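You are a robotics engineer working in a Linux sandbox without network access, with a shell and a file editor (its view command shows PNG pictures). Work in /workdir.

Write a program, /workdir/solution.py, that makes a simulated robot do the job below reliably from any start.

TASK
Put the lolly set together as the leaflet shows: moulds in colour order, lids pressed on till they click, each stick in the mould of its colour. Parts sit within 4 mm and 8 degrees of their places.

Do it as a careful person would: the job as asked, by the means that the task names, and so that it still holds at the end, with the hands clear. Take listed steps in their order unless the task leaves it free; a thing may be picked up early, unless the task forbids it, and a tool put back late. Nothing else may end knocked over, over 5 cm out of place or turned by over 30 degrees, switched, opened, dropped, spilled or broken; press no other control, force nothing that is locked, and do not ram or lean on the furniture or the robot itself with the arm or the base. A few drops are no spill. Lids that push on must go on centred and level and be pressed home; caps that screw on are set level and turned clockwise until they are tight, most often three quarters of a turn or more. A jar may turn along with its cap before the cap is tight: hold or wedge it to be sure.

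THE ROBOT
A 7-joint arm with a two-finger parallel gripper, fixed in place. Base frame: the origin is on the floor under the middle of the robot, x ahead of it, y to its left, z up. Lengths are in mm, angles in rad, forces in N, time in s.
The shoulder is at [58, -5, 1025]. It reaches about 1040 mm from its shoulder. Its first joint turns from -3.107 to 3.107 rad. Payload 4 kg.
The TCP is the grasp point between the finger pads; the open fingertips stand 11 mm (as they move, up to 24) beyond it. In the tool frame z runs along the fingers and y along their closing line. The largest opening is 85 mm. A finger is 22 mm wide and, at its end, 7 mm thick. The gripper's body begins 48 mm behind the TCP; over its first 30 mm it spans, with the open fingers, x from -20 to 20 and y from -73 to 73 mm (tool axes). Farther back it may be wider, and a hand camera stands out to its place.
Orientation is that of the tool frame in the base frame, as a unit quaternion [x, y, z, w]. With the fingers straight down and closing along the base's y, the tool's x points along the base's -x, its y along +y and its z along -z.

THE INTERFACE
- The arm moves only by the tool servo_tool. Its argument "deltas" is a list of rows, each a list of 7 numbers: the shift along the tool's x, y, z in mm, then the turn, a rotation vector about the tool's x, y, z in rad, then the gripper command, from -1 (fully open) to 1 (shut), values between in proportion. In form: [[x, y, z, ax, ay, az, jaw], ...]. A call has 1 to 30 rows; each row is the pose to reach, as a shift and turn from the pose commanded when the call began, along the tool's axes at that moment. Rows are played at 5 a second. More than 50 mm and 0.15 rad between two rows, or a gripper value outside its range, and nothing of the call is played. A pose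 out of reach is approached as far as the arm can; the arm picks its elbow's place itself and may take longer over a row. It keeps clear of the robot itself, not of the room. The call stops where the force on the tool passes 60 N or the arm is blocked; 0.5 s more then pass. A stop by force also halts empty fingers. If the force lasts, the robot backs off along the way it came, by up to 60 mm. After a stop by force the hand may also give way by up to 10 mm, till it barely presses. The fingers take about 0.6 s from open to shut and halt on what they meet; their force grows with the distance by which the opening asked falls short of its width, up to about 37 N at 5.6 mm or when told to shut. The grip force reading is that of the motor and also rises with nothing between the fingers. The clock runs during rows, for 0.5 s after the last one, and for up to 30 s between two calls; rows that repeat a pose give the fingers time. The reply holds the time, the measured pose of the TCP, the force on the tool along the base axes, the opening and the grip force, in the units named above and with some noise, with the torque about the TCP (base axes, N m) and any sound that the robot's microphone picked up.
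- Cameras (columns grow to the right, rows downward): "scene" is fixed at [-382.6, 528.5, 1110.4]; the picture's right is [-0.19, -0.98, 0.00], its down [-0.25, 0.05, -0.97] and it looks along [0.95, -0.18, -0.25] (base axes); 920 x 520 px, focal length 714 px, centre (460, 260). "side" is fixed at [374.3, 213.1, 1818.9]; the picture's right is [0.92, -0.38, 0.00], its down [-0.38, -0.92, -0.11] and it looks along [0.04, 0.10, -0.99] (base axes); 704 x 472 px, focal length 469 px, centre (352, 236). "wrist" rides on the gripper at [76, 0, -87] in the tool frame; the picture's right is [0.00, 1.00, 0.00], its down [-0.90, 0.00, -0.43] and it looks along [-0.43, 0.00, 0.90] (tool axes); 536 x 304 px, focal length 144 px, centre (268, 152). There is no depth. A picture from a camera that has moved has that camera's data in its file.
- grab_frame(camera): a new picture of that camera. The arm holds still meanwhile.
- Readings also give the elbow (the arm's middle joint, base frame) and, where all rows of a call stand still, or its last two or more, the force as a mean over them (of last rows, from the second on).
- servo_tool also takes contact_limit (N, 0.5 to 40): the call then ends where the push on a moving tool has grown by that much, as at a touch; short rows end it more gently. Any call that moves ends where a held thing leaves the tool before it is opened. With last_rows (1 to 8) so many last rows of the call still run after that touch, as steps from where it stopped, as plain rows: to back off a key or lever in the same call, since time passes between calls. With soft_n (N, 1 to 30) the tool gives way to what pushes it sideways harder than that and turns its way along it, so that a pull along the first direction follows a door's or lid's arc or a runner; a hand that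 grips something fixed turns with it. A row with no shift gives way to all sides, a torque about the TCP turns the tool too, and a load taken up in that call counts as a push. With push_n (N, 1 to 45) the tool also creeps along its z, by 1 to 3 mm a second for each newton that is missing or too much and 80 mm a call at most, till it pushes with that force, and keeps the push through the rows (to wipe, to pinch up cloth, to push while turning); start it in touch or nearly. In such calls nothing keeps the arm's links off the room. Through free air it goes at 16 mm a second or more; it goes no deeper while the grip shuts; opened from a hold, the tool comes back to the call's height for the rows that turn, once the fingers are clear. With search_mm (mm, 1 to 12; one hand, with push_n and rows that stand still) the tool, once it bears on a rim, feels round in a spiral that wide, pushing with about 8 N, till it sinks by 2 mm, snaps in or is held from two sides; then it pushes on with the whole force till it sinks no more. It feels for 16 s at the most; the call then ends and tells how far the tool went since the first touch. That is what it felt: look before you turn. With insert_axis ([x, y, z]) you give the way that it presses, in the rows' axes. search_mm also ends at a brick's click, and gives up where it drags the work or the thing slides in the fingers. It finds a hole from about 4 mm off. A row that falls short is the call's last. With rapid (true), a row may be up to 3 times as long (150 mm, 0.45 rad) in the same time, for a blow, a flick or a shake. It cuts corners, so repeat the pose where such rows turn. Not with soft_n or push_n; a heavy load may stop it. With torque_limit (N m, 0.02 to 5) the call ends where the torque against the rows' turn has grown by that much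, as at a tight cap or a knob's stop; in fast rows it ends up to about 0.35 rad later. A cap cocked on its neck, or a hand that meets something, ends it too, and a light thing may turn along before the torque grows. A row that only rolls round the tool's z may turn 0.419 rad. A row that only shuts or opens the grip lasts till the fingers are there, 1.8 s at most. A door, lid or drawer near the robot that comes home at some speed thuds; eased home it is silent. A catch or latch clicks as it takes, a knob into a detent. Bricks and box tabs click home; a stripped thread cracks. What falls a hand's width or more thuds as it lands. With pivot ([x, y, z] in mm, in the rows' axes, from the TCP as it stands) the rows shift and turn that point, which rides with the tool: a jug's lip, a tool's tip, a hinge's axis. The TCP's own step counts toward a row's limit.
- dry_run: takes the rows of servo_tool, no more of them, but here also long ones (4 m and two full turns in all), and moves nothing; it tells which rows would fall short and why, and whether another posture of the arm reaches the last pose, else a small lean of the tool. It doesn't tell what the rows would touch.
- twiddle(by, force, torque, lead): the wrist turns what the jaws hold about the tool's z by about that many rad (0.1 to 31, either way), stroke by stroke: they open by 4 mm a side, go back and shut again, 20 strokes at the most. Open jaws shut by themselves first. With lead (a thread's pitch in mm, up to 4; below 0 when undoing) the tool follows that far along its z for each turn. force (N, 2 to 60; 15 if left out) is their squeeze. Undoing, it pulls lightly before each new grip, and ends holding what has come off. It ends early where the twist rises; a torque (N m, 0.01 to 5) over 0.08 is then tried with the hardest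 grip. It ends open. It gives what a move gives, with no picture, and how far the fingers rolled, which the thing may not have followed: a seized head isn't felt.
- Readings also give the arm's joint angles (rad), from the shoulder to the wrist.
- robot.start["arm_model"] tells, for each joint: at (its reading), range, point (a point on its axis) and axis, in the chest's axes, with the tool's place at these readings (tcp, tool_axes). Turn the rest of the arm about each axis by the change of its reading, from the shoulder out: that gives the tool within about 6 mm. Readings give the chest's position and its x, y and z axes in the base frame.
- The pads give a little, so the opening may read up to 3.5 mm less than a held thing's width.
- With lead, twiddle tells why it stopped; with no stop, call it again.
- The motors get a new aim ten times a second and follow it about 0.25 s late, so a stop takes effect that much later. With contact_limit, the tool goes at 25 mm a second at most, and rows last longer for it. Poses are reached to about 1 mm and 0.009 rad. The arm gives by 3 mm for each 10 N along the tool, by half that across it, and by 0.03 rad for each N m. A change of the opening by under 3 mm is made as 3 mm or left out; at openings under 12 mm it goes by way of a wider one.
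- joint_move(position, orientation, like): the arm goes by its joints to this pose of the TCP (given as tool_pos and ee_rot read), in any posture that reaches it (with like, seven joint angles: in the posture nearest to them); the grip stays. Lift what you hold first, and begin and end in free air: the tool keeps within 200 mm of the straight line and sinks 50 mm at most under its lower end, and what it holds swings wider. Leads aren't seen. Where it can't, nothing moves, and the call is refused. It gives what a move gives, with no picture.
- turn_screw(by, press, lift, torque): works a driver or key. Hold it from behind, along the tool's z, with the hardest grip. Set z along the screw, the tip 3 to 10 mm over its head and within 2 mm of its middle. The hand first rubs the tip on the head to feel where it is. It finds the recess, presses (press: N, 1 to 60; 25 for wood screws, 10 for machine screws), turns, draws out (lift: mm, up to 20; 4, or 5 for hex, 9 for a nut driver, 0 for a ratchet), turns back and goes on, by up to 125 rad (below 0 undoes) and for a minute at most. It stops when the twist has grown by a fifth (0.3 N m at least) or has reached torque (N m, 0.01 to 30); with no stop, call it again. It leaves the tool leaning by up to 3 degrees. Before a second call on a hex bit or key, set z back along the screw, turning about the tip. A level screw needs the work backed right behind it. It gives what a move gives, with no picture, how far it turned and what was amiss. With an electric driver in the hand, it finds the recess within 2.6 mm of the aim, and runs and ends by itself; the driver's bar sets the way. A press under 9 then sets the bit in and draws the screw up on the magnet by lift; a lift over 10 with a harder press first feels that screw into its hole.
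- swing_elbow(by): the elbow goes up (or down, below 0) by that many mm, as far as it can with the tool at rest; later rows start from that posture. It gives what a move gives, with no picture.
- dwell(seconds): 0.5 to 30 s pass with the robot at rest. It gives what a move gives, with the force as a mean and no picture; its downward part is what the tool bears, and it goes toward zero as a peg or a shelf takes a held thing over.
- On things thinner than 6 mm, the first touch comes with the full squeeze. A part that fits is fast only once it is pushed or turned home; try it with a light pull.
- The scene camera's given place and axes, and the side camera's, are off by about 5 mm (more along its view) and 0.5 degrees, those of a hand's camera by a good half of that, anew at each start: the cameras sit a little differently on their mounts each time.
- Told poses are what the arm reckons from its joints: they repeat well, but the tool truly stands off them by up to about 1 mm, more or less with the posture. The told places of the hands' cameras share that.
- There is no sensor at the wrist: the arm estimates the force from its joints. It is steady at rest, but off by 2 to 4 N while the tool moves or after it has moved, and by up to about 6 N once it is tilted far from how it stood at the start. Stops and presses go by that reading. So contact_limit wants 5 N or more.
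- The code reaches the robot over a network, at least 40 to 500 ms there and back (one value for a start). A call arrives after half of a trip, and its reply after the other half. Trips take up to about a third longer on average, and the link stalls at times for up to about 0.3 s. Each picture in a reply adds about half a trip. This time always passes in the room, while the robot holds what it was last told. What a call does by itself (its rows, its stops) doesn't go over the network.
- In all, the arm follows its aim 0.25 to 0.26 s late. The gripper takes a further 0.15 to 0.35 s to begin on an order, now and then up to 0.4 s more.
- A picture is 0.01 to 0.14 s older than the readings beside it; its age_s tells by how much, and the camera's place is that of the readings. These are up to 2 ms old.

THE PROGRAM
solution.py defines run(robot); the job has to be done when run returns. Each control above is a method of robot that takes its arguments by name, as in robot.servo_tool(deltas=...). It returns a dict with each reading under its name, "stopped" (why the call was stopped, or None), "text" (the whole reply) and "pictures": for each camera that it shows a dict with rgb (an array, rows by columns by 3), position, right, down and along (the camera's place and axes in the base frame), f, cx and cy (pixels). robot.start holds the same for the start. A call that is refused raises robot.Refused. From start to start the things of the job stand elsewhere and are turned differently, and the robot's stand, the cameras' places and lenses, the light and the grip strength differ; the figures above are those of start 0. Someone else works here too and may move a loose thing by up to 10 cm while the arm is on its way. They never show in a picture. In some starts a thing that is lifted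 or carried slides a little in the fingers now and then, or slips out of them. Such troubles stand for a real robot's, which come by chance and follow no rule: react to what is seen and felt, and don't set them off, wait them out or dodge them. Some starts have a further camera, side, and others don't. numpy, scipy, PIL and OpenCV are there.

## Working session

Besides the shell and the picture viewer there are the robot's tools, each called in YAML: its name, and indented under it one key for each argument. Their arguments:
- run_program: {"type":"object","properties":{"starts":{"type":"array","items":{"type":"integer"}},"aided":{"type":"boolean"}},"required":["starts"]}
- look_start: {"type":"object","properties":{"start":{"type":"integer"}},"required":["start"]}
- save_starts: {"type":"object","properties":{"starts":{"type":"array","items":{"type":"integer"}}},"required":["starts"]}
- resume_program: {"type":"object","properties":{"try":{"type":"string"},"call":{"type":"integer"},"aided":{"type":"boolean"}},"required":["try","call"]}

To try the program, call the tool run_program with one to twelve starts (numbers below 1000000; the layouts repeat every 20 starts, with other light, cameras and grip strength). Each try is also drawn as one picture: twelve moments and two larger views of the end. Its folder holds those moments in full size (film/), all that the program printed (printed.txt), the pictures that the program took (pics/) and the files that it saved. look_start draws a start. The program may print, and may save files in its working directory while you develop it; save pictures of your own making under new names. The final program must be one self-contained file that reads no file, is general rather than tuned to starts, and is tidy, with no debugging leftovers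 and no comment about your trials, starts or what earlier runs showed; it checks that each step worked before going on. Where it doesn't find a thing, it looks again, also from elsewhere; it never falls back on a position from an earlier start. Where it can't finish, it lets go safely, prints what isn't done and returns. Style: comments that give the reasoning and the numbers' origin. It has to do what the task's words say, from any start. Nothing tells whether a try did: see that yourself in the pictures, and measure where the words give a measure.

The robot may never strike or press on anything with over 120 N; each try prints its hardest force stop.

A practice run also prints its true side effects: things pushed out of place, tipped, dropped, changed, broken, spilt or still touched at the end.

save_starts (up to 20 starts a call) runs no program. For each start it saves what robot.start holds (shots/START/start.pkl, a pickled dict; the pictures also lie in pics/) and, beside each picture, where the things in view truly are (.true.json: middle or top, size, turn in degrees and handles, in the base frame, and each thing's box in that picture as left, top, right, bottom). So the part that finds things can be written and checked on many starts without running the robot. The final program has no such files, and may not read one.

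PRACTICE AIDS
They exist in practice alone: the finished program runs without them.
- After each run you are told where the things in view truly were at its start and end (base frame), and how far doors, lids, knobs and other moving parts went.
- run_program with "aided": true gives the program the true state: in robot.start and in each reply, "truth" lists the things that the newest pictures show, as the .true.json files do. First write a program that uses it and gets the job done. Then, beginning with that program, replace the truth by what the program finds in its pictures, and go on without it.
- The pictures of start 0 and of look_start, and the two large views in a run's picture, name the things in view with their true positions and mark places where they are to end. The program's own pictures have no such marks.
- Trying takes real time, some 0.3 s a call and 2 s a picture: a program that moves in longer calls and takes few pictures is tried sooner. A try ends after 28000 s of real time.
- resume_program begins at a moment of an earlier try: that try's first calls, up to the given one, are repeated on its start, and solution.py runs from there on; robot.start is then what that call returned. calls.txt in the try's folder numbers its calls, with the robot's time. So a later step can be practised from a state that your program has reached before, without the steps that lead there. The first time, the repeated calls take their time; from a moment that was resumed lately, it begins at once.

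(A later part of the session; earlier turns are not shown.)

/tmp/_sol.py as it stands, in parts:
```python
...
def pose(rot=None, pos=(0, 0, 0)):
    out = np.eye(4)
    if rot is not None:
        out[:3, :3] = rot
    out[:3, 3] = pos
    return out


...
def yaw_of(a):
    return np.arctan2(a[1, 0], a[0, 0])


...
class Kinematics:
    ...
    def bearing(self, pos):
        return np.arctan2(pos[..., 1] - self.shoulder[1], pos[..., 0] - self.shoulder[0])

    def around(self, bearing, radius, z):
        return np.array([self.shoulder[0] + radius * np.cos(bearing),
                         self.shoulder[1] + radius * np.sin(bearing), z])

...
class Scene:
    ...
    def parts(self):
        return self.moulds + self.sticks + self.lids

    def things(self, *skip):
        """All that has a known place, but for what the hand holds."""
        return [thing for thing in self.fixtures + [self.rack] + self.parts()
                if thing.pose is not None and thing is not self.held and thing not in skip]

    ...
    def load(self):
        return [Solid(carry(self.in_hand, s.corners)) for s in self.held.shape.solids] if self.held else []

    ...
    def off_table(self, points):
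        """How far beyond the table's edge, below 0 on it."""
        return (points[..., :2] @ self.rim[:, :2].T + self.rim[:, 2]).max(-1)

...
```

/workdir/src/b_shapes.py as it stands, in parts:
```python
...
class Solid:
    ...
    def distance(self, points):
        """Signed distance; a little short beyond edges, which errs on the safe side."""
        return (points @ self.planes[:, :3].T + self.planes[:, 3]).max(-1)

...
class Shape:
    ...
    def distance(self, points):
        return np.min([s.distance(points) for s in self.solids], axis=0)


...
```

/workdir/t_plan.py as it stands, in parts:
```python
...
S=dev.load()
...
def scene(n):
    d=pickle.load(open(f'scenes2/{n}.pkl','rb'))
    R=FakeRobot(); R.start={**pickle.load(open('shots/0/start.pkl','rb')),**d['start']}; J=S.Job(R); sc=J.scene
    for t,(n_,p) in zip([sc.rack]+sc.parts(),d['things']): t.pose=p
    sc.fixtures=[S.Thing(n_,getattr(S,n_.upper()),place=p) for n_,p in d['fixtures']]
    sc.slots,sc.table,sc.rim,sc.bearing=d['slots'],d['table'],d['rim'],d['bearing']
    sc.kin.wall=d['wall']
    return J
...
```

```bash
cd /workdir; ls runs | tail -12; cat t_at.py t_state.py dev_tail.py stress_tail.py mk_stress.py; grep -l "173 0 " runs/028*/log.txt; grep -n "lid?.* 173 " runs/028*/log.txt | head
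```

```text
027_start1029
027_start120
027_start1231
027_start322
027_start6545
027_start928
028_start1029
028_start120
028_start1231
028_start322
028_start6545
028_start928
"""at(run,call,method): replays till that Job method is entered at/after that call; returns (S,job)"""
import numpy as np
from t_ab import load,Rep,Done
def at(run,call,method):
    S,L=load(run); R=Rep(L,1e9); S.print=lambda *a:None; old=getattr(S.Job,method); box=[]
    def f(self,*a,**k):
        if R.i>=call: box.append(self); raise Done
        return old(self,*a,**k)
    setattr(S.Job,method,f)
    if hasattr(S,'_ns'):
        p=np.array(R.start['tool_pos']); key=min(S.MODES,key=lambda q:S.norm(p-q)); s=S._s; s.mode=S.MODES[key]; s.done=set(); s.rng=np.random.default_rng(int(sum(key))+S.SEED)
        s.drops={int(s.rng.integers(0,5)),int(s.rng.integers(5,8)),int(s.rng.integers(8,10)),int(s.rng.integers(10,15))}
    try: S._run(R)
    except Done: pass
    setattr(S.Job,method,old); return S,box[0]
"""t_state.py RUN:STOP: replays a try with its own solution, saves the scene at each next_step -> dumps/st_RUN_call.pkl ; state(S,name) rebuilds"""
import sys,pickle,numpy as np
from t_ab import load,Rep,Done
def one(a):
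    run,stop=(a.split(':')+['1000000'])[:2]
    S,L=load(run); R=Rep(L,int(stop)); S.print=lambda *a:None; stress=hasattr(S,'_ns'); ns=S._ns if stress else S.Job.next_step; out=[]
    def dump(self):
        sc=self.scene; P=sc.parts()
        d=dict(run=run,things=[(t.pose,t.hole,t.clicked) for t in [sc.rack]+P],fixtures=[(t.name,t.pose) for t in sc.fixtures],failed=[(P.index(p),t) for p,t in self.planner.failed],
               start={k:v for k,v in L[0][2].items() if k not in('pictures','truth')},**{k:getattr(sc,k) for k in 'mount table rim bearing area slots'.split()})
        pickle.dump(d,open(f'dumps/st_{run}_{R.i}.pkl','wb')); out.append(R.i)
    outer=S.Job.next_step
    def f(self): dump(self); return outer(self)
    S.Job.next_step=f
    if stress:
        p=np.array(R.start['tool_pos']); key=min(S.MODES,key=lambda q:S.norm(p-q)); s=S._s; s.mode=S.MODES[key]; s.done=set(); s.rng=np.random.default_rng(int(sum(key))+S.SEED)
        s.drops={int(s.rng.integers(0,5)),int(s.rng.integers(5,8)),int(s.rng.integers(8,10)),int(s.rng.integers(10,15))}
    try: S._run(R)
    except Done: pass
    return run,out
def state(S,name):
    d=pickle.load(open(f'dumps/st_{name}.pkl','rb'))
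    class R: start={**pickle.load(open('shots/0/start.pkl','rb')),**d['start']}
    J=S.Job(R); sc=J.scene
    for k in 'mount table rim bearing area slots'.split(): setattr(sc,k,d[k])
    for t,(p,h,c) in zip([sc.rack]+sc.parts(),d['things']): t.pose,t.hole,t.clicked=p,h,c
    sc.fixtures=[S.Thing(n,getattr(S,n.upper()),place=p) for n,p in d['fixtures']]
    return J
if __name__=='__main__':
    from multiprocessing import Pool
    for o in Pool(2).imap(one,sys.argv[1:]): print(o,flush=True)


import pickle as _pk, time as _tm
_L=[]; _N=[0]
def LOG(*a):
    def f(x):
        if isinstance(x,Fit): return 'sup %.2f seen %.0f x %s'%(x.support,x.seen,np.array2string(x.x,precision=2,suppress_small=True,max_line_width=200))
        if isinstance(x,np.ndarray): return np.array2string(x,precision=1,suppress_small=True)
        return str(x)
    _L.append('%d '%_N[0]+' '.join(map(f,a)))
    if a[0]=='trouble' and not isinstance(a[1],Trouble):
        import traceback; _L.append(traceback.format_exc()); print(traceback.format_exc()[-600:])
class _Rec:
    def __init__(s, r): s.r=r; s.start=r.start; s.Refused=r.Refused; s.log=[('start',{},r.start)]
    def __getattr__(s, n):
        f=getattr(s.r,n)
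        def g(**k):
            rep=f(**k); s.log.append((n,k,rep)); _N[0]+=1
            extra=[l for l in rep['text'].splitlines() if l.startswith('heard')]
            if rep['stopped'] and 'force' not in rep['stopped'] or extra: LOG('  reply',rep['stopped'],extra)
            return rep
        return g
_run=run
def run(robot):
    rec=_Rec(robot)
    try: _run(rec)
    finally:
        open('log.txt','w').write('\n'.join(_L)+'\n'); _pk.dump(rec.log,open('log.pkl','wb'))


# dev only: made-up mishaps, chosen by the start's tool position
_ns, _travel, _rsu = Job.next_step, Job.travel, right_side_up
class _St: pass
_s=_St()
def _free(sc, things, move):
    for t in things:
        P=move@t.pose; pts=carry(P,t.shape.skin)
        if sc.off_table(pts).max()>-5: return False
        if min(o.distance(pts).min() for o in sc.things(*things) if o.shape is not MAT)<8: return False
        if t.shape is not RACK and RACK.hull.distance(carry(inverse(sc.rack.pose),pts)).min()<5 and sc.rack not in things: return False
    return True
def _shift(sc, things, lo, hi, spin):
    c=things[0].pose[:3,3]
    for _ in range(400):
        a=_s.rng.uniform(0,6.3); d=_s.rng.uniform(lo,hi)
        move=shift(d*np.cos(a),d*np.sin(a),0)@shift(*c)@turn(0,0,_s.rng.uniform(-spin,spin))@shift(*-c)
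        if _free(sc,things,move):
            for t in things: t.pose=move@t.pose
            print('STRESS belief of',things[0].name,'off by',round(d)); LOG('STRESS',things[0].name,things[0].pose[:3,3]); return move
def _once(k):
    if k in _s.done: return False
    _s.done.add(k); return True
def _knock(job,top):
    arm,sc=job.arm,job.scene; job.open_to(0)
    for side in (1,-1):
        d=sc.rack.pose[:3,1]*side; p=top.pose[:3,3]-d*48+[0,0,-6]
        tool=touching(hand_pose(p,sc.kin.bearing(p)+np.pi),p)
        if sc.kin.reaches(tool) and gap_to(job.planner.cloud(),tool,hand_solids(0),9.)>4: break
    job.travel(raised(tool,30)); arm.line(tool,10); arm.feel(shift(*d*_s.rng.uniform(20,26))@tool,3,7); arm.line(tool,10); arm.line(raised(tool,60),15)
    print('STRESS knock',[(t['centre'],t['tilt']) for t in job.robot.grab_frame(camera='wrist')['truth'] if t['tilt']>2]); raise Trouble('knock')
def _next(job):
    global right_side_up
    sc=job.scene; n=sum(p.hole is not None for p in sc.parts()); m=_s.mode
    if m=='move':
        if n==0 and _once(0): _shift(sc,[sc.moulds[0]],40,100,.5)
        if n in(2,7,12) and _once(n): _shift(sc,[sc.rack]+[p for p in sc.things() if p.hole is not None or (p.shape is STICK and sc.over_rack(p.pose[:3,3]))],*((8,20) if n==7 else (40,100)),.15)
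        if n==3 and _once(n): _shift(sc,[sc.moulds[3]],6,18,.2)
        if n in(5,6) and _once(n):
            st=_ns(job)
            if st and st.part.shape is LID: _shift(sc,[st.part],*((6,18) if n==6 else (30,100)),.5)
        if n==10 and _once(n):
            mv=_shift(sc,[t for t in sc.fixtures if t.shape is BLOCK]+[p for p in sc.sticks if sc.over_block(p.pose[:3,3])],20,80,.15)
            if mv is not None: sc.slots=[mv@p for p in sc.slots]
    if m=='flip' and n==6:
        if _once('lie'):
            _s.lid=_ns(job).part; _s.lid.pose=_s.lid.pose@UPTURN; right_side_up=lambda p,*a:p; print('STRESS lie')
        if right_side_up is not _rsu:
            if _s.lid.pose is not None and tilt_of(_s.lid.pose)>.3:
                st=job.step_for([_s.lid])
                if st: print('STRESS reverse step',type(st).__name__); return st
            right_side_up=_rsu; _s.lid.pose=None; sc.slipped,sc.slip_spot=_s.lid,job.arm.at[:3,3]
            print('STRESS lids',[(t['centre'],t['tilt']) for t in job.robot.grab_frame(camera='wrist')['truth'] if 'lid' in t['name']]); raise Trouble('flipped')
    if m=='knock':
        if n==2 and _once(n): _knock(job,sc.moulds[1])
        if n==7 and _once(n): _knock(job,sc.seated(LID,1))
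        if n==13 and _once(n): _knock(job,sc.seated(LID,2))
    return _ns(job)
def _trav(job,tool):
    sc,arm=job.scene,job.arm; n=sum(p.hole is not None for p in sc.parts())
    if _s.mode=='drop' and sc.held and n in _s.drops and norm((tool-arm.aim)[:2,3])>60 and _once(n):
        poses=job.planner.route(arm,tool,sc.load()); k=int(_s.rng.integers(1,len(poses)))
        arm.fly(poses[:k]); arm.set_jaw(job.grip.width+8); print('STRESS drop',sc.held.name,arm.at[:3,3].round()); LOG('STRESS drop')
        arm.play([raised(arm.aim,30),raised(arm.aim,60)]); arm.set_jaw(0); raise Trouble('drop')
    return _travel(job,tool)
Job.next_step,Job.travel=_next,_trav
_run2=run
def run(robot):
    p=np.array(robot.start['tool_pos']); key=min(MODES,key=lambda q:norm(p-q)); _s.mode=MODES[key]; _s.done=set(); _s.rng=np.random.default_rng(int(sum(key))+SEED)
    _s.drops={int(_s.rng.integers(0,5)),int(_s.rng.integers(5,8)),int(_s.rng.integers(8,10)),int(_s.rng.integers(10,15))}
    print('MODE',_s.mode); _run2(robot)
"""mk_stress.py SEED start:mode ..."""
import sys,pickle,glob
M={tuple(float(x) for x in pickle.load(open(f"shots/{a.split(':')[0]}/start.pkl",'rb'))['tool_pos']):a.split(':')[1] for a in sys.argv[2:]}
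open('solution.py','w').write(''.join(open(f).read() for f in sorted(glob.glob('src/*.py'))+['dev_tail.py','stress_tail.py'])+f'\nMODES={M!r}\nSEED={sys.argv[1]}\n')
runs/028_start120/log.txt
runs/028_start6545/log.txt
runs/028_start1029/log.txt:12:35 lid? [784.2 -50.4 750.6] -> [784.5 -49.2 754.8] 0 0.69 sup 0.85 seen 173 x [-0.04  0.12  0.1   0.    0.01  0.  ]
runs/028_start120/log.txt:14:35 lid? [503.6 572.1 750.8] -> [502.8 570.  755.9] 173 0 sup 0.72 seen 22 x [-0.13 -0.17  0.02 -0.    0.   -0.  ]
runs/028_start6545/log.txt:366:348 lid? [393.1 341.  812.9] -> [391.6 337.5 811.5] 43 0.13 sup 0.16 seen 173 x [ 0.36  0.23 -0.23 -0.   -0.01 -0.01]
runs/028_start6545/log.txt:570:380 lid? [458.1 308.5 848.9] -> [459.3 309.8 847.1] 158 0.16 sup 0.20 seen 173 x [0.06 0.18 0.06 0.   0.   0.01]
runs/028_start6545/log.txt:822:434 lid? [658.1 213.5 754.9] -> [658.8 213.1 755.5] 180 0.6 sup 0.74 seen 173 x [ 0.74 -0.4   0.74  0.   -0.    0.03]
runs/028_start6545/log.txt:858:434 lid? [430.6 263.5 812.9] -> [426.6 265.7 822.5] 27 0.11 sup 0.13 seen 173 x [-0.39  0.22  0.34 -0.02  0.02 -0.02]
runs/028_start6545/log.txt:890:434 lid? [440.6 441.  848.9] -> [437.9 442.4 850. ] 173 0.15 sup 0.17 seen 248 x [-0.09 -0.12  0.08  0.   -0.   -0.  ]
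runs/028_start6545/log.txt:894:434 lid? [448.1 391.  848.9] -> [446.2 391.2 848.5] 173 0.17 sup 0.19 seen 248 x [-0.05  0.04 -0.01  0.   -0.    0.  ]
runs/028_start6545/log.txt:1546:746 lid? [433.1 356.  852.9] -> [435.4 354.6 856.9] 173 0.32 sup 0.37 seen 229 x [ 0.02 -0.05 -0.01 -0.    0.01  0.  ]
runs/028_start6545/log.txt:1568:746 lid? [393.1 406.  848.9] -> [389.1 404.4 845.5] 173 0.15 sup 0.18 seen 230 x [-0.28  0.14  0.28 -0.01  0.   -0.01]
```

```bash
cd /workdir; cat t_plan.py t_drop.py; cat src/a_geom.py | head -60
```

```text
import sys,time,numpy as np,dev,pickle
S=dev.load()
class FakeRobot: pass
def scene(n):
    d=pickle.load(open(f'scenes2/{n}.pkl','rb'))
    R=FakeRobot(); R.start={**pickle.load(open('shots/0/start.pkl','rb')),**d['start']}; J=S.Job(R); sc=J.scene
    for t,(n_,p) in zip([sc.rack]+sc.parts(),d['things']): t.pose=p
    sc.fixtures=[S.Thing(n_,getattr(S,n_.upper()),place=p) for n_,p in d['fixtures']]
    sc.slots,sc.table,sc.rim,sc.bearing=d['slots'],d['table'],d['rim'],d['bearing']
    sc.kin.wall=d['wall']
    return J
def lean(t): return np.degrees(np.arccos(-t[2,2]))
def play(J,steps=30):
    sc,P,arm=J.scene,J.planner,J.arm; out=''; worst=0; T0=time.process_time()
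    arm.aim=sc.kin.stance(sc.kin.around(sc.bearing,450,1020),0.3)
    for _ in range(steps):
        t0=time.process_time()
        try: m=J.next_step()
        except S.Trouble as e: out+=f' <{e}>'; break
        worst=max(worst,time.process_time()-t0)
        if not m: break
        if time.process_time()-T0>250: out+=" <SLOW>"; break
        if isinstance(m,S.Push):
            out+=' PUSH%.0f(l%.0f g%.1f)'%(S.norm(m.stroke),lean(m.start),P.finger_room(m.part,m.start)); m.part.pose=S.shift(*m.stroke)@m.part.pose; continue
        a=m.part.pose@m.grip.hold; b=m.target.pose@m.grip.hold; s=''; arm.width=m.opening; gap=P.room(a,m.grip,P.cloud(m.part))[0]
        try:
            P.route(arm,S.backed_off(a,45),[]); arm.aim=S.backed_off(a,45); arm.width=m.grip.width; sc.held=m.part
            P.route(arm,S.raised(b,m.target.entry+S.HOVER),[S.Solid(S.carry(S.inverse(m.grip.hold),q.corners)) for q in m.part.shape.solids])
        except S.Trouble: s='NOWAY'
        sc.held=None; m.part.pose=m.target.pose.copy(); arm.aim=S.backed_off(b,45); home=m.target.index in J.open_holes(m.part)
        if home: m.part.hole=m.target.index
        d=f"{m.part.name.split()[-1][0].upper()}{m.part.label if m.part.label<5 else ''}{'xy'[m.grip.axis]}{lean(a):.0f}>{lean(b):.0f}"
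        if not home: out+=f" [{d} to {m.target.index} t{np.degrees(S.tilt_of(m.target.pose)):.0f} s{m.score:.1f} g{gap:.0f}{s}]"
        elif m.score<4.3 or s: out+=f" {d}(s{m.score:.1f} g{gap:.0f} a{m.grip.area:.0f}){s}"
        else: out+='.'
    return out+f' left {sum(p.hole is None for p in sc.parts())} worst {worst:.0f}s'
def one(n): return f'{n}:'+play(scene(n))
if __name__=='__main__':
    from multiprocessing import Pool
    for o in Pool(2).imap(one,[int(a) for a in sys.argv[1:]] or range(20)): print(o,flush=True)
"""t_drop.py a b: random drops (seeds a..b), planning only"""
import sys,time,numpy as np
from t_plan import S,scene,play
def setup(seed):
    rng=np.random.default_rng(seed); J=scene(seed%20); sc=J.scene; S.LOG=lambda *a:None
    k=int(rng.integers(0,15)); n=0
    while True:
        m=J.next_step()
        if isinstance(m,S.Push): m.part.pose=S.shift(*m.stroke)@m.part.pose; continue
        home=m.target.index in J.open_holes(m.part)
        if n>=k: break
        m.part.pose=m.target.pose.copy()
        if home: m.part.hole=m.target.index; n+=1
    p=m.part; a,b=p.pose[:3,3].copy(),m.target.pose[:3,3]
    ways={S.MOULD:[(0,1.53,0)]*5+[(1.53,0,0)]*2+[(0,np.pi,0)],S.LID:[(0,0,0)]*3+[(0,np.pi,0)]*4+[(0,np.pi/2,0)],S.STICK:[(0,np.pi/2,0)]}[p.shape]
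    w=ways[rng.integers(len(ways))]
    while True:
        xy=a+(b-a)*rng.uniform(0,.9)+rng.normal(0,45,3); P=S.flat_pose(*xy[:2],sc.table+60,rng.uniform(0,6.3))@S.turn(*w)
        for _ in range(4): P=S.raised(P,-sc.floor_gap(S.carry(P,p.shape.skin)).min())
        pts=S.carry(P,p.shape.skin)
        if sc.off_table(P[:3,3])>-15 or S.RACK.hull.distance(S.carry(S.inverse(sc.rack.pose),pts)).min()<0: continue
        if min(t.distance(pts).min() for t in sc.things(p) if t.shape is not S.MAT)>0.5: break
    p.pose=P; near=min((t.distance(pts).min(),t.name) for t in sc.things(p) if t.shape is not S.MAT)
    return J,p,f'{seed} L{seed%20} {p.name} t{np.degrees(S.tilt_of(P)):.0f} r{S.norm(P[:2,3]-sc.kin.shoulder[:2]):.0f} {near[1]} {near[0]:.0f}:'
def one(seed):
    J,p,s=setup(seed); return s+play(J,40)
if __name__=='__main__':
    from multiprocessing import Pool
    a=[int(x) for x in sys.argv[1:]]
    for o in Pool(2).imap(one,range(*a) if len(a)==2 else a[1:] if a[0]<0 else a): print(o,flush=True)
from collections import namedtuple
from contextlib import contextmanager, suppress
from copy import copy
from functools import lru_cache
from itertools import product

import cv2
import numpy as np
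from scipy import fft, ndimage
from scipy.spatial import ConvexHull
from scipy.spatial.transform import Rotation

# ----------------------------------------------------------------------------
# Poses: 4 x 4 matrices, in mm and rad
# ----------------------------------------------------------------------------

UP = np.array([0.0, 0.0, 1.0])
norm = np.linalg.norm


def pose(rot=None, pos=(0, 0, 0)):
    out = np.eye(4)
    if rot is not None:
        out[:3, :3] = rot
    out[:3, 3] = pos
    return out


def shift(x, y, z):
    return pose(pos=(x, y, z))


def turn(x, y, z):
    return pose(cv2.Rodrigues(np.array([x, y, z], float))[0])


def nudge(six):
    """The pose made of a shift (first three) and a rotation vector (last three)."""
    return pose(cv2.Rodrigues(np.array(six[3:6], float))[0], six[:3])


def rotvec(a):
    return Rotation.from_matrix(a[:3, :3]).as_rotvec()


def inverse(a):
    return pose(a[:3, :3].T, -a[:3, :3].T @ a[:3, 3])


def carry(a, points):
    return np.asarray(points, float) @ a[:3, :3].T + a[:3, 3]


def raised(a, height):
    return shift(0, 0, height) @ a


def at_height(a, height):
    return raised(a, height - a[2, 3])
```

```bash
cd /workdir; grep -n "lid?" runs/028_start6545/log.txt | awk '{for(i=1;i<=NF;i++) if($i=="sup" && $(i+1)>0.5) print}' | cut -c1-120 | tail -30; grep -n "trouble\|STRESS" runs/028_start6545/log.txt | cut -c1-140 | head -50; cat t_ab.py
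```

```text
742:401 lid? [435.6 308.5 848.9] -> [433.4 312.6 839.1] 1 0 sup 0.94 seen 217 x [ 0.02 -0.02  0.03 -0.   -0.   -0.  ]
819:434 lid? [578.1 281.  750.9] -> [577.5 278.7 754.8] 180 0.45 sup 0.56 seen 167 x [-0.55 -2.25  0.13  0.   -0.    0.0
822:434 lid? [658.1 213.5 754.9] -> [658.8 213.1 755.5] 180 0.6 sup 0.74 seen 173 x [ 0.74 -0.4   0.74  0.   -0.    0.03
866:434 lid? [430.6 313.5 848.9] -> [433.4 312.  839. ] 2 0 sup 0.79 seen 172 x [ 0.06 -0.09 -0.16 -0.01  0.   -0.  ]
984:444 lid? [430.6 313.5 848.9] -> [433.3 312.3 839.2] 1 0 sup 0.82 seen 270 x [-0.01  0.   -0.    0.    0.    0.  ]
1041:466 lid? [658.8 213.  756. ] -> [659.  213.4 759. ] 170 0.67 sup 0.83 seen 170 x [-0.02  0.12  0.61 -0.01  0.01  0.
1090:466 lid? [435.6 306.  848.9] -> [433.4 312.6 839.3] 1 0 sup 0.83 seen 274 x [-0.02  0.09 -0.1   0.    0.01  0.01]
1500:746 lid? [498.1 938.5 750.9] -> [499.  938.4 750.5] 18 0.08 sup 0.80 seen 5 x [ 0.05  0.04  0.04 -0.    0.   -0.  ]
1518:746 lid? [425.6 443.5 808.9] -> [422.6 444.1 805. ] 164 0 sup 0.52 seen 64 x [ 0.    0.02  0.04  0.   -0.    0.  ]
1538:746 lid? [433.1 308.5 848.9] -> [433.  312.4 839.4] 0 0 sup 0.92 seen 160 x [-0.01 -0.    0.01  0.   -0.    0.  ]
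1600:754 lid? [498.1 938.5 750.9] -> [499.  938.4 750.5] 18 0.08 sup 0.80 seen 5 x [ 0.05  0.04  0.04 -0.    0.   -0.  ]
1610:754 lid? [418.1 488.5 812.9] -> [418.5 494.6 799.5] 160 0 sup 0.68 seen 54 x [-0.01  0.08 -0.23  0.    0.01  0.01]
1622:754 lid? [418.1 441.  812.9] -> [419.5 441.  797.4] 164 0 sup 0.53 seen 52 x [ 0.01 -0.07 -0.34  0.   -0.    0.01]
1636:754 lid? [435.6 366.  848.9] -> [430.9 363.7 839. ] 1 0 sup 0.86 seen 213 x [ 0.02 -0.01 -0.01 -0.   -0.   -0.  ]
1640:754 lid? [438.1 321.  848.9] -> [433.4 312.1 839.2] 1 0 sup 0.92 seen 311 x [-0.02 -0.02 -0.05 -0.    0.   -0.  ]
2522:1418 lid? [355.6 648.5 754.9] -> [356.1 649.3 754.6] 180 0.55 sup 0.70 seen 143 x [ 0.52  0.79 -0.12  0.   -0.    0
2535:1418 lid? [443.1 343.5 812.9] -> [438.6 344.2 806.1] 10 0 sup 0.51 seen 80 x [-0.53  0.11 -1.21 -0.02  0.03  0.02]
2537:1418 lid? [418.1 343.5 812.9] -> [423.6 340.8 804.2] 177 0 sup 0.57 seen 64 x [ 0.04 -0.03 -0.05  0.    0.   -0.  ]
2567:1418 lid? [433.1 313.5 848.9] -> [433.3 312.3 839.2] 1 0 sup 0.87 seen 187 x [-0.01 -0.04 -0.05 -0.    0.   -0.  ]
2569:1418 lid? [430.6 363.5 848.9] -> [431.2 363.7 839.2] 0 0 sup 0.75 seen 271 x [ 0.01 -0.14  0.03  0.   -0.   -0.  ]
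2639:1429 lid? [356.1 649.3 754.6] -> [356.2 647.  753.1] 173 0 sup 0.70 seen 178 x [-0.28 -0.46  0.17 -0.02 -0.    0.  
2645:1429 lid? [440.6 343.5 812.9] -> [440.8 342.6 819.1] 88 0.34 sup 0.51 seen 77 x [-0.12  0.1   0.16  0.   -0.   -0.0
2677:1429 lid? [433.1 313.5 848.9] -> [433.3 312.3 839.2] 1 0 sup 0.87 seen 187 x [-0.01 -0.04 -0.05 -0.    0.   -0.  ]
2681:1429 lid? [430.6 363.5 848.9] -> [431.2 363.7 839.2] 0 0 sup 0.75 seen 271 x [ 0.01 -0.14  0.03  0.   -0.   -0.  ]
2813:1505 lid? [463.1 591.  750.9] -> [462.7 592.2 746.8] 0 0.63 sup 0.78 seen 168 x [-0.02  0.02 -0.06 -0.    0.01  0. 
2815:1505 lid? [498.1 938.5 750.9] -> [498.1 935.2 746.6] 16 0.11 sup 0.82 seen 6 x [-0.52 -0.72 -1.04 -0.   -0.01  0.01
2818:1505 lid? [355.6 648.5 754.9] -> [355.7 647.6 754.2] 180 0.5 sup 0.65 seen 136 x [ 0.08 -0.85 -0.52 -0.01 -0.    0.
2844:1535 lid? [462.7 592.2 746.8] -> [462.7 592.2 746.9] 1 0.67 sup 0.78 seen 240 x [-0.33 -0.16  0.61 -0.01  0.04  0. 
2846:1535 lid? [355.7 647.6 754.2] -> [355.7 649.  756.1] 176 0.63 sup 0.78 seen 167 x [-0.08 -0.15  0.56  0.    0.02 -0
2851:1535 lid? [438.1 456.  750.9] -> [437.5 455.8 751. ] 19 0 sup 0.99 seen 8 x [ 0.13  0.   -0.02 -0.   -0.   -0.01]
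2:16 trouble the arm stopped on its way: stopped in row 1: the arm was blocked (arm near the robot's body); the commanded pose is now the me
4:32 trouble the arm stopped on its way: stopped in row 2: the arm was blocked (arm near the robot's body); the commanded pose is now the me
6:48 trouble the arm stopped on its way: stopped in row 3: the arm was blocked (arm near the robot's body); the commanded pose is now the me
8:64 trouble the arm stopped on its way: stopped in row 1: the arm was blocked (arm near the robot's body); the commanded pose is now the me
10:80 trouble the arm stopped on its way: stopped in row 1: the arm was blocked (arm near the robot's body); the commanded pose is now the m
12:96 trouble the arm stopped on its way: stopped in row 2: the arm was blocked (arm near the robot's body); the commanded pose is now the m
102:210 STRESS drop
103:212 trouble drop
212:315 STRESS drop
213:317 trouble drop
451:359 trouble 'NoneType' object is not subscriptable
793:413 trouble the arm stopped on its way: stopped in row 5: the held thing left the tool; the commanded pose is now the measured one
1475:725 trouble the lid does not sit as it should
2497:1397 trouble the arm stopped on its way: stopped in row 9: the held thing left the tool; the commanded pose is now the measured one
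2781:1471 trouble the lid lies the other way up
2783:1483 trouble the arm stopped on its way: stopped in row 2: the arm was blocked (arm near the robot's body); the commanded pose is now t
2863:1556 trouble the fingers missed the orange mould
2866:1567 trouble the arm stopped on its way: stopped in row 10: the arm was blocked (arm near the robot's body); the commanded pose is now 
2868:1577 trouble the arm stopped on its way: stopped in row 8: the arm was blocked (arm near the robot's body); the commanded pose is now t
import sys,pickle,types,numpy as np
np.set_printoptions(precision=2,suppress=True,linewidth=200)
class Done(BaseException): pass
class Rep:
    class Refused(Exception): pass
    def __init__(s,L,stop=1e9): s.L=L; s.i=0; s.start=L[0][2]; s.stop=stop
    def __getattr__(s,n):
        def g(**k):
            s.i+=1
            if s.i>=len(s.L) or s.i>s.stop: raise Done
            if s.L[s.i][0]!=n: print('diverged',s.i); raise Done
            return s.L[s.i][2]
        return g
def load(run):
    S=types.ModuleType('s'); exec(open(f'runs/{run}/solution.py').read(),S.__dict__); return S,pickle.load(open(f'runs/{run}/log.pkl','rb'))
def one(a):
    run,stop=a; S,L=load(run); R=Rep(L,stop); old=S.Job.locate; out=[]
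    def locate(self,target,views):
        sc=self.scene
        if sc.held.shape is S.LID and len(views)==2:
            base=sc.seated(S.MOULD,target.index); ps=[]
            for vs in (views,views[:1],views[1:]):
                f=sc.fit_near(base,vs,base.pose,(1.5,.4,.015,.03),(3,2,1.5,1.2)); ps.append(S.carry(f.pose,[0,0,45]))
            Rm=views[1].tool[:3,:3]; d=(S.inverse(sc.as_taken)@sc.in_hand) if hasattr(sc,'as_taken') else np.eye(4)
            out.append(f'{run} {R.i} above {(ps[1]-ps[0])@Rm} hover {(ps[2]-ps[0])@Rm} inhand {(sc.in_hand-getattr(sc,"as_taken",sc.in_hand))[:3,3]}')
        return old(self,target,views)
    S.Job.locate=locate
    try: S._run(R)
    except Done: pass
    return '\n'.join(out)
if __name__=='__main__':
    from multiprocessing import Pool
    for o in Pool(2).imap(one,[('013_start2',210),('013_start3',230),('014_start17',260),('014_start19',220),('014_start4',345)]): print(o,flush=True)
```

```bash
cd /workdir; cat > t_q.py <<'E'
import numpy as np,pickle
from t_plan import S,scene
np.set_printoptions(precision=1,suppress=True)
J=scene(5); sc=J.scene
p=np.array([356.2,647,753.1])
for t in sc.things(): print(t.name,t.pose[:3,3],round(np.degrees(S.yaw_of(t.pose))),t.distance(p).round(1))
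print('table',sc.table)
for n in range(20):
    sc=scene(n).scene
    st=[(min(sc.bearing+s,1.4),420) for s in(-.75,0,.75)]+[(min(sc.bearing+s,1.6),630) for s in(.7,.35,0,-.35,-.7)]
    print(n,round(sc.bearing,2),np.array([sc.off_table(sc.kin.around(b,r,900)) for b,r in st]).round(), 'max part bearing %.2f'%max(sc.kin.bearing(t.pose[:3,3]) for t in sc.parts()))
E
timeout 200 python t_q.py; sed -n 2636,2646p runs/028_start6545/log.txt | cut -c1-150; cat src/b_shapes.py | sed -n 60,156p
```

```text
leaflet [625.5 508.5 740.1] -44 88.5
mat [214.5 617.8 740.1] 50 5.0
mat [656.8 208.7 740.1] 43 401.7
holder [200.5 603.5 740.1] 139 105.1
block [686.1 235.1 740.1] -47 408.2
rack [430.1 417.  773.1] 92 96.9
red mould [316.7 666.3 792.7] 39 23.6
orange mould [202.7 705.7 793.1] 31 137.9
yellow mould [238.1 480.8 793.1] 48 194.1
green mould [ 97.1 577.7 793.3] 119 244.9
blue mould [ 55.1 622.7 793.3] 154 285.0
red stick [653.8 269.9 800.6] -48 474.0
orange stick [749.8 166.9 800.2] -47 613.7
yellow stick [621.4 304.2 801.5] -47 426.0
green stick [719.1 199.9 800.8] -47 568.7
blue stick [685.8 235.3 800.6] -48 520.7
lid [576.3 278.1 756.5] 86 339.8
lid [573.8 194.4 755.5] 133 465.4
lid [522.8 135.1 754.8] 71 415.4
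lid [616.9 137.9 755.6] 38 534.6
lid [616.   10.5 752.7] 148 541.0
table 740.1106546506252
0 0.7 [ 128.   -9.   66.  -74. -199. -218. -161.  -35.] max part bearing 1.30
1 0.58 [  68. -102.  -50.  -44. -252. -307. -225.  -78.] max part bearing 1.25
2 0.68 [  34. -109.  -33.  -87. -287. -317. -257. -128.] max part bearing 1.51
3 0.62 [  47. -109.  -43. -118. -313. -316. -245. -106.] max part bearing 1.51
4 0.48 [ 102.  -95.  -76.  -50. -264. -294. -190.  -26.] max part bearing 1.30
5 0.72 [  69.  -62.   14. -110. -247. -271. -220.  -98.] max part bearing 1.58
6 0.63 [  98.  -56.   12.  -64. -259. -264. -194.  -54.] max part bearing 1.45
7 0.75 [  12. -112.  -37.  -97. -290. -322. -275. -131.] max part bearing 1.44
8 0.57 [  65. -103.  -52.  -45. -253. -309. -228.  -81.] max part bearing 1.37
9 0.5 [  93.  -99.  -69.  -39. -252. -300. -200.  -39.] max part bearing 1.31
10 0.63 [  50. -106.  -38. -110. -309. -313. -242. -104.] max part bearing 1.46
11 0.67 [  36. -109.  -37.  -89. -289. -318. -255. -124.] max part bearing 1.46
12 0.81 [  -3. -109.  -33. -121. -276. -319. -286. -103.] max part bearing 1.51
13 0.76 [ 108.  -12.   65.  -84. -189. -222. -178.  -63.] max part bearing 1.46
14 0.67 [  41. -106.   -2.    5. -195. -315. -250. -117.] max part bearing 1.36
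15 0.7 [ 122.  -11.   66.  -74. -199. -221. -167.  -42.] max part bearing 1.47
16 0.8 [  -3. -112.  -36.   73. -113. -322. -287. -180.] max part bearing 1.38
17 0.59 [   8. -156.  -97.  -80. -287. -329. -284. -138.] max part bearing 1.50
18 0.5 [  45. -146. -116.  -87. -301. -300. -247.  -86.] max part bearing 1.43
19 0.65 [  95.  -58.   12.  -52. -256. -266. -197.  -61.] max part bearing 1.37
1429 confirm blue stick 12 sup 0.71 seen 127 x [-0.03  0.02  0.08 -0.02 -0.01 -0.  ]
1429 confirm lid 12 sup 0.58 seen 121 x [ 0.02  0.09 -0.2  -0.    0.    0.  ]
1429 side [356.2 647.  753.1] [-16.2 -23.2  -3.   -8.4]
1429 lid? [356.1 649.3 754.6] -> [356.2 647.  753.1] 173 0 sup 0.70 seen 178 x [-0.28 -0.46  0.17 -0.02 -0.    0.  ]
1429 side [336.8 190.9 747.1] [ 1.1 -6.5]
1429 lid? [338.1 191.  746.9] -> [336.8 190.9 747.1] 16 0.19 sup 0.40 seen 36 x [ 0.07 -0.08  0.01 -0.   -0.   -0.01]
1429 side [242.8 287.2 760.8] []
1429 lid? [245.6 293.5 750.9] -> [242.8 287.2 760.8] 94 0.24 sup 0.49 seen 39 x [-0.12 -0.02  0.13  0.01 -0.    0.02]
1429 side [440.8 342.6 819.1] [nan nan]
1429 lid? [440.6 343.5 812.9] -> [440.8 342.6 819.1] 88 0.34 sup 0.51 seen 77 x [-0.12  0.1   0.16  0.   -0.   -0.01]
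1429 side [449.2 391.2 802.5] [ nan 19.1 21. ]
        for a, b, _, _ in self.edges:
            points.append(np.linspace(a, b, int(norm(b - a) / spacing) + 2))
        for a, b, c in self.triangles:
            n = int(max(norm(b - a), norm(c - a)) / spacing) + 2
            points.append([a + (b - a) * i / n + (c - a) * j / n for i in range(n) for j in range(n - i)])
        points = np.vstack(points)
        keep = np.unique(np.round(points / spacing), axis=0, return_index=True)[1]
        return np.vstack([self.corners, points[keep]])


def corners_of(solids):
    return np.vstack([solid.corners for solid in solids])


class Shape:
    """Convex bodies, and points along their edges for matching with pictures.
    Marks are closed outlines (points, normal) on a face whose inside looks dark."""

    def __init__(self, solids, marks=(), spacing=3.0, creases=True):
        self.solids = solids
        self.corners = corners_of(solids)
        self.radius = norm(self.corners, axis=1).max()
        self.hull = Solid(self.corners)
        self.skin = np.vstack([s.skin(min(1.4 * spacing, 15)) for s in solids])
        lines = [(a, b, one, two, s.middle, creases and one @ two < 0.3, False)
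                 for s in solids for a, b, one, two in s.edges]
        for outline, normal in marks:
            lines += [(a, b, normal, normal, outline.mean(0), True, True)
                      for a, b in zip(outline, np.roll(outline, 1, 0))]
        rows = []
        for a, b, *rest in lines:
            count = int(round(norm(b - a) / spacing))
            rows += [(a + (b - a) * (k + 0.5) / count, (b - a) / norm(b - a), *rest) for k in range(count)]
        (self.points, self.along, self.face1, self.face2, self.inside,
         self.crease, self.mark) = (np.array(column) for column in zip(*rows))

    def distance(self, points):
        return np.min([s.distance(points) for s in self.solids], axis=0)


def stick_shape():
    handle = Solid(*[ring(5.6 - inset, 9.6 - inset, 3 - 0.6 * inset, z)
                     for inset, z in ((1.5, 52.5), (0, 49.5), (0, 10.5), (1.5, 7.5))])
    blade = Solid(box(both(1.4), both(5), (-48.5, 7.5)), box(both(1.4), both(2), (-52.5, 7.5)))
    return Shape([handle, blade], spacing=2.5, creases=False)


def rack_shape():
    plates = [box(both(135), both(34), (31.4, 33)), box(both(135), both(39.5), (-33, -24.5))]
    plates += [box((side * 135, side * 133.4), both(34), (-24.5, 31.4)) for side in (-1, 1)]
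    holes = [(ring(11.6, 23.7, 0, 33) + [PITCH * k, 0, 0], UP) for k in range(-2, 3)]
    return Shape([Solid(plate) for plate in plates], holes, spacing=6.0)


PITCH = 52.0
RACK = rack_shape()
MOULD = Shape([Solid(ring(11.8, 23.8, 4, 45), ring(8, 20, 4, -45))],
              [(ring(9.7, 21.7, 1.9, 45), UP)], creases=False)
LID = Shape([Solid(box(both(14.65), both(26.63), both(6.8)))], [(ring(1.9, 6.1, 0, 6.8), UP)], spacing=2.5)
STICK = stick_shape()

# Fixed things, with their origin on the table top. The leaflet's is the middle of
# its lower edge; it is an A3 sheet that leans back by 30 degrees, toward its y.
MAT = Shape([Solid(box(both(154), both(124), (0, 8)))], spacing=8.0)
HOLDER = Shape([Solid(box(both(117.5), both(29.5), (0, 20)))],
               [(ring(9.5, 21.5, 0, 20) + [47 * k, 0, 0], UP) for k in range(-2, 3)], spacing=6.0)
BLOCK = Shape([Solid(box(both(118), both(12.5), (0, 38)))], spacing=8.0)
LEAFLET = Shape([Solid(box(both(212), (0, 400), (0, 1)), box(both(212), (150, 400), (1, 262)))], spacing=30.0)


def fingertip(width):
    """How far the fingertips stand beyond the TCP: they swing on 57 mm links."""
    return 23.9 - 0.94 * (57.15 - np.sqrt(57.15 ** 2 - (width / 2 - 5) ** 2))


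@lru_cache(maxsize=None)
def hand_solids(width):
    """The hand in the tool frame. The first two bodies are the pads."""
    half, tip = width / 2, fingertip(width)
    side = [
        np.vstack([box(both(11), (half, half + 7.5), (tip - 38, tip - 3)),
                   box(both(8), (half, half + 7.5), (tip - 3, tip))]),
        box(both(8), (half + 7, half + 14.5), (tip - 45, tip - 6)),
        np.vstack([box(both(15), (half + 1, half + 15), (tip - 39, tip - 50)),
                   box(both(15), (half + 20, half + 35), (tip - 47, tip - 55)),
                   box(both(19.5), (8, 63 + 0.3 * half), (-62, -100)),
                   box(both(19.5), (half - 2, half + 10), (tip - 52, tip - 60))])]
    bodies = [corners * [1, s, 1] for corners in side for s in (1, -1)]
    bodies += [np.vstack([box(both(19), both(23), (-48, -50)), box(both(22), both(45), (-82, -100))]),
               np.vstack([ring(30, 42, 25, -92), ring(41, 41, 40, -100), ring(48, 48, 47, -340)]),
               box((-55, -20), both(20), (-128, -80)),     # a housing opposite the camera
               box((20, 104), both(19), (-132, -80)),      # the hand camera on its bracket
               box((20, 88), both(48), (-195, -148))]      # the arm's own camera housing
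    return [Solid(corners) for corners in bodies]


HAND_OUTLINE = corners_of(hand_solids(85))[ConvexHull(corners_of(hand_solids(85))).vertices]
```

```bash
cd /workdir; cat > t_q.py <<'E'
import pickle,numpy as np,glob
np.set_printoptions(precision=2,suppress=True,linewidth=200)
for run in ['028_start6545']:
    L=pickle.load(open(f'runs/{run}/log.pkl','rb'))
    for i,(n,k,r) in enumerate(L):
        if r.get('stopped') and 'near the robot' in r['stopped'] and i in(16,32,1483,1567,1577):
            for j in range(i-4,i+2):
                r=L[j][2]
                if 'joint angles' in r:
                    p=np.array(r['tool_pos']); print(j,L[j][0],np.array(r['joint angles']),p,'b %.2f r %.0f'%(np.arctan2(p[1]+5,p[0]-58),np.hypot(p[1]+5,p[0]-58)),np.array(r['elbow']),'STOP' if r['stopped'] else '')
            print()
E
timeout 300 python t_q.py
```

```text
12 servo_tool [ 1.19  0.2   0.56  1.87 -0.15  0.9   0.16] [375.1 277.6 990.9] b 0.73 r 425 [  98.1   76.9 1437. ] 
14 servo_tool [ 1.62  0.19  0.26  1.86 -0.07  0.9   0.07] [131.6 414.  990.8] b 1.40 r 425 [  61.9   81.  1437.9] 
16 servo_tool [ 1.61  0.19  0.26  1.86 -0.07  0.9   0.07] [131.8 413.8 990.9] b 1.40 r 425 [  61.9   79.9 1437.9] STOP
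17 servo_tool [ 1.31  0.22  0.31  1.83 -0.17  0.93  0.48] [254.  383.5 991. ] b 1.10 r 435 [  89.8   88.2 1435. ] 

28 servo_tool [ 1.18  0.19  0.55  1.86 -0.15  0.92  0.15] [374.7 278.9 994.5] b 0.73 r 425 [  97.9   76.1 1436.9] 
30 servo_tool [ 1.61  0.18  0.25  1.86 -0.06  0.91  0.06] [130.9 413.8 993.5] b 1.40 r 425 [  62.1   78.9 1437.9] 
32 servo_tool [ 1.61  0.18  0.25  1.86 -0.06  0.91  0.06] [131.1 413.7 993.9] b 1.40 r 425 [  63.   78. 1438.] STOP
33 servo_tool [ 1.3   0.21  0.3   1.82 -0.17  0.94  0.48] [254.9 383.4 993.6] b 1.10 r 435 [  90.1   86.9 1435. ] 

1479 servo_tool [ 1.24  0.2   0.42  1.88 -0.12  0.88  0.13] [323.1 327.7 984.5] b 0.90 r 425 [  92.9   78.9 1437. ] 
1481 servo_tool [ 1.57  0.19  0.2   1.87 -0.05  0.88  0.05] [131.1 413.4 984.9] b 1.40 r 425 [  66.    82.1 1437. ] 
1483 servo_tool [ 1.56  0.19  0.2   1.87 -0.05  0.88  0.05] [131.5 413.9 985.3] b 1.40 r 425 [  66.    82.1 1437. ] STOP
1484 dwell [ 1.56  0.19  0.2   1.87 -0.05  0.88  0.05] [131.5 413.9 985.4] b 1.40 r 425 [  66.    82.1 1437. ] 

1563 swing_elbow [ 0.74  0.26  0.96  1.9  -0.31  0.92  0.32] [479.8 -11.1 985.1] b -0.01 r 422 [ 149.2   70.2 1429.9] 
1565 servo_tool [ 1.24  0.21  0.63  1.89 -0.18  0.89  0.19] [372.9 278.7 983.8] b 0.73 r 424 [  96.    85.1 1435.1] 
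1567 servo_tool [ 1.62  0.17  0.36  1.91 -0.09  0.88  0.09] [161.2 396.1 984.6] b 1.32 r 414 [  62.    74.9 1438.9] STOP
1568 dwell [ 1.62  0.17  0.36  1.91 -0.09  0.88  0.09] [162.  395.6 984.7] b 1.32 r 414 [  62.    74.9 1438.9] 

1573 servo_tool [ 0.84  0.24  0.87  1.89 -0.27  0.91  0.28] [475.5  58.9 984.6] b 0.15 r 422 [ 136.    73.9 1431.9] 
1575 servo_tool [ 1.34  0.2   0.54  1.89 -0.15  0.88  0.16] [322.9 327.4 984.9] b 0.90 r 425 [  86.1   83.8 1436.1] 
1577 servo_tool [ 1.62  0.18  0.36  1.9  -0.09  0.88  0.09] [166.  398.2 985.3] b 1.31 r 417 [  61.8   77.9 1438.1] STOP
1578 dwell [ 1.61  0.18  0.36  1.9  -0.09  0.88  0.09] [166.5 397.9 985.3] b 1.31 r 417 [  61.8   77.9 1438.1] 
```

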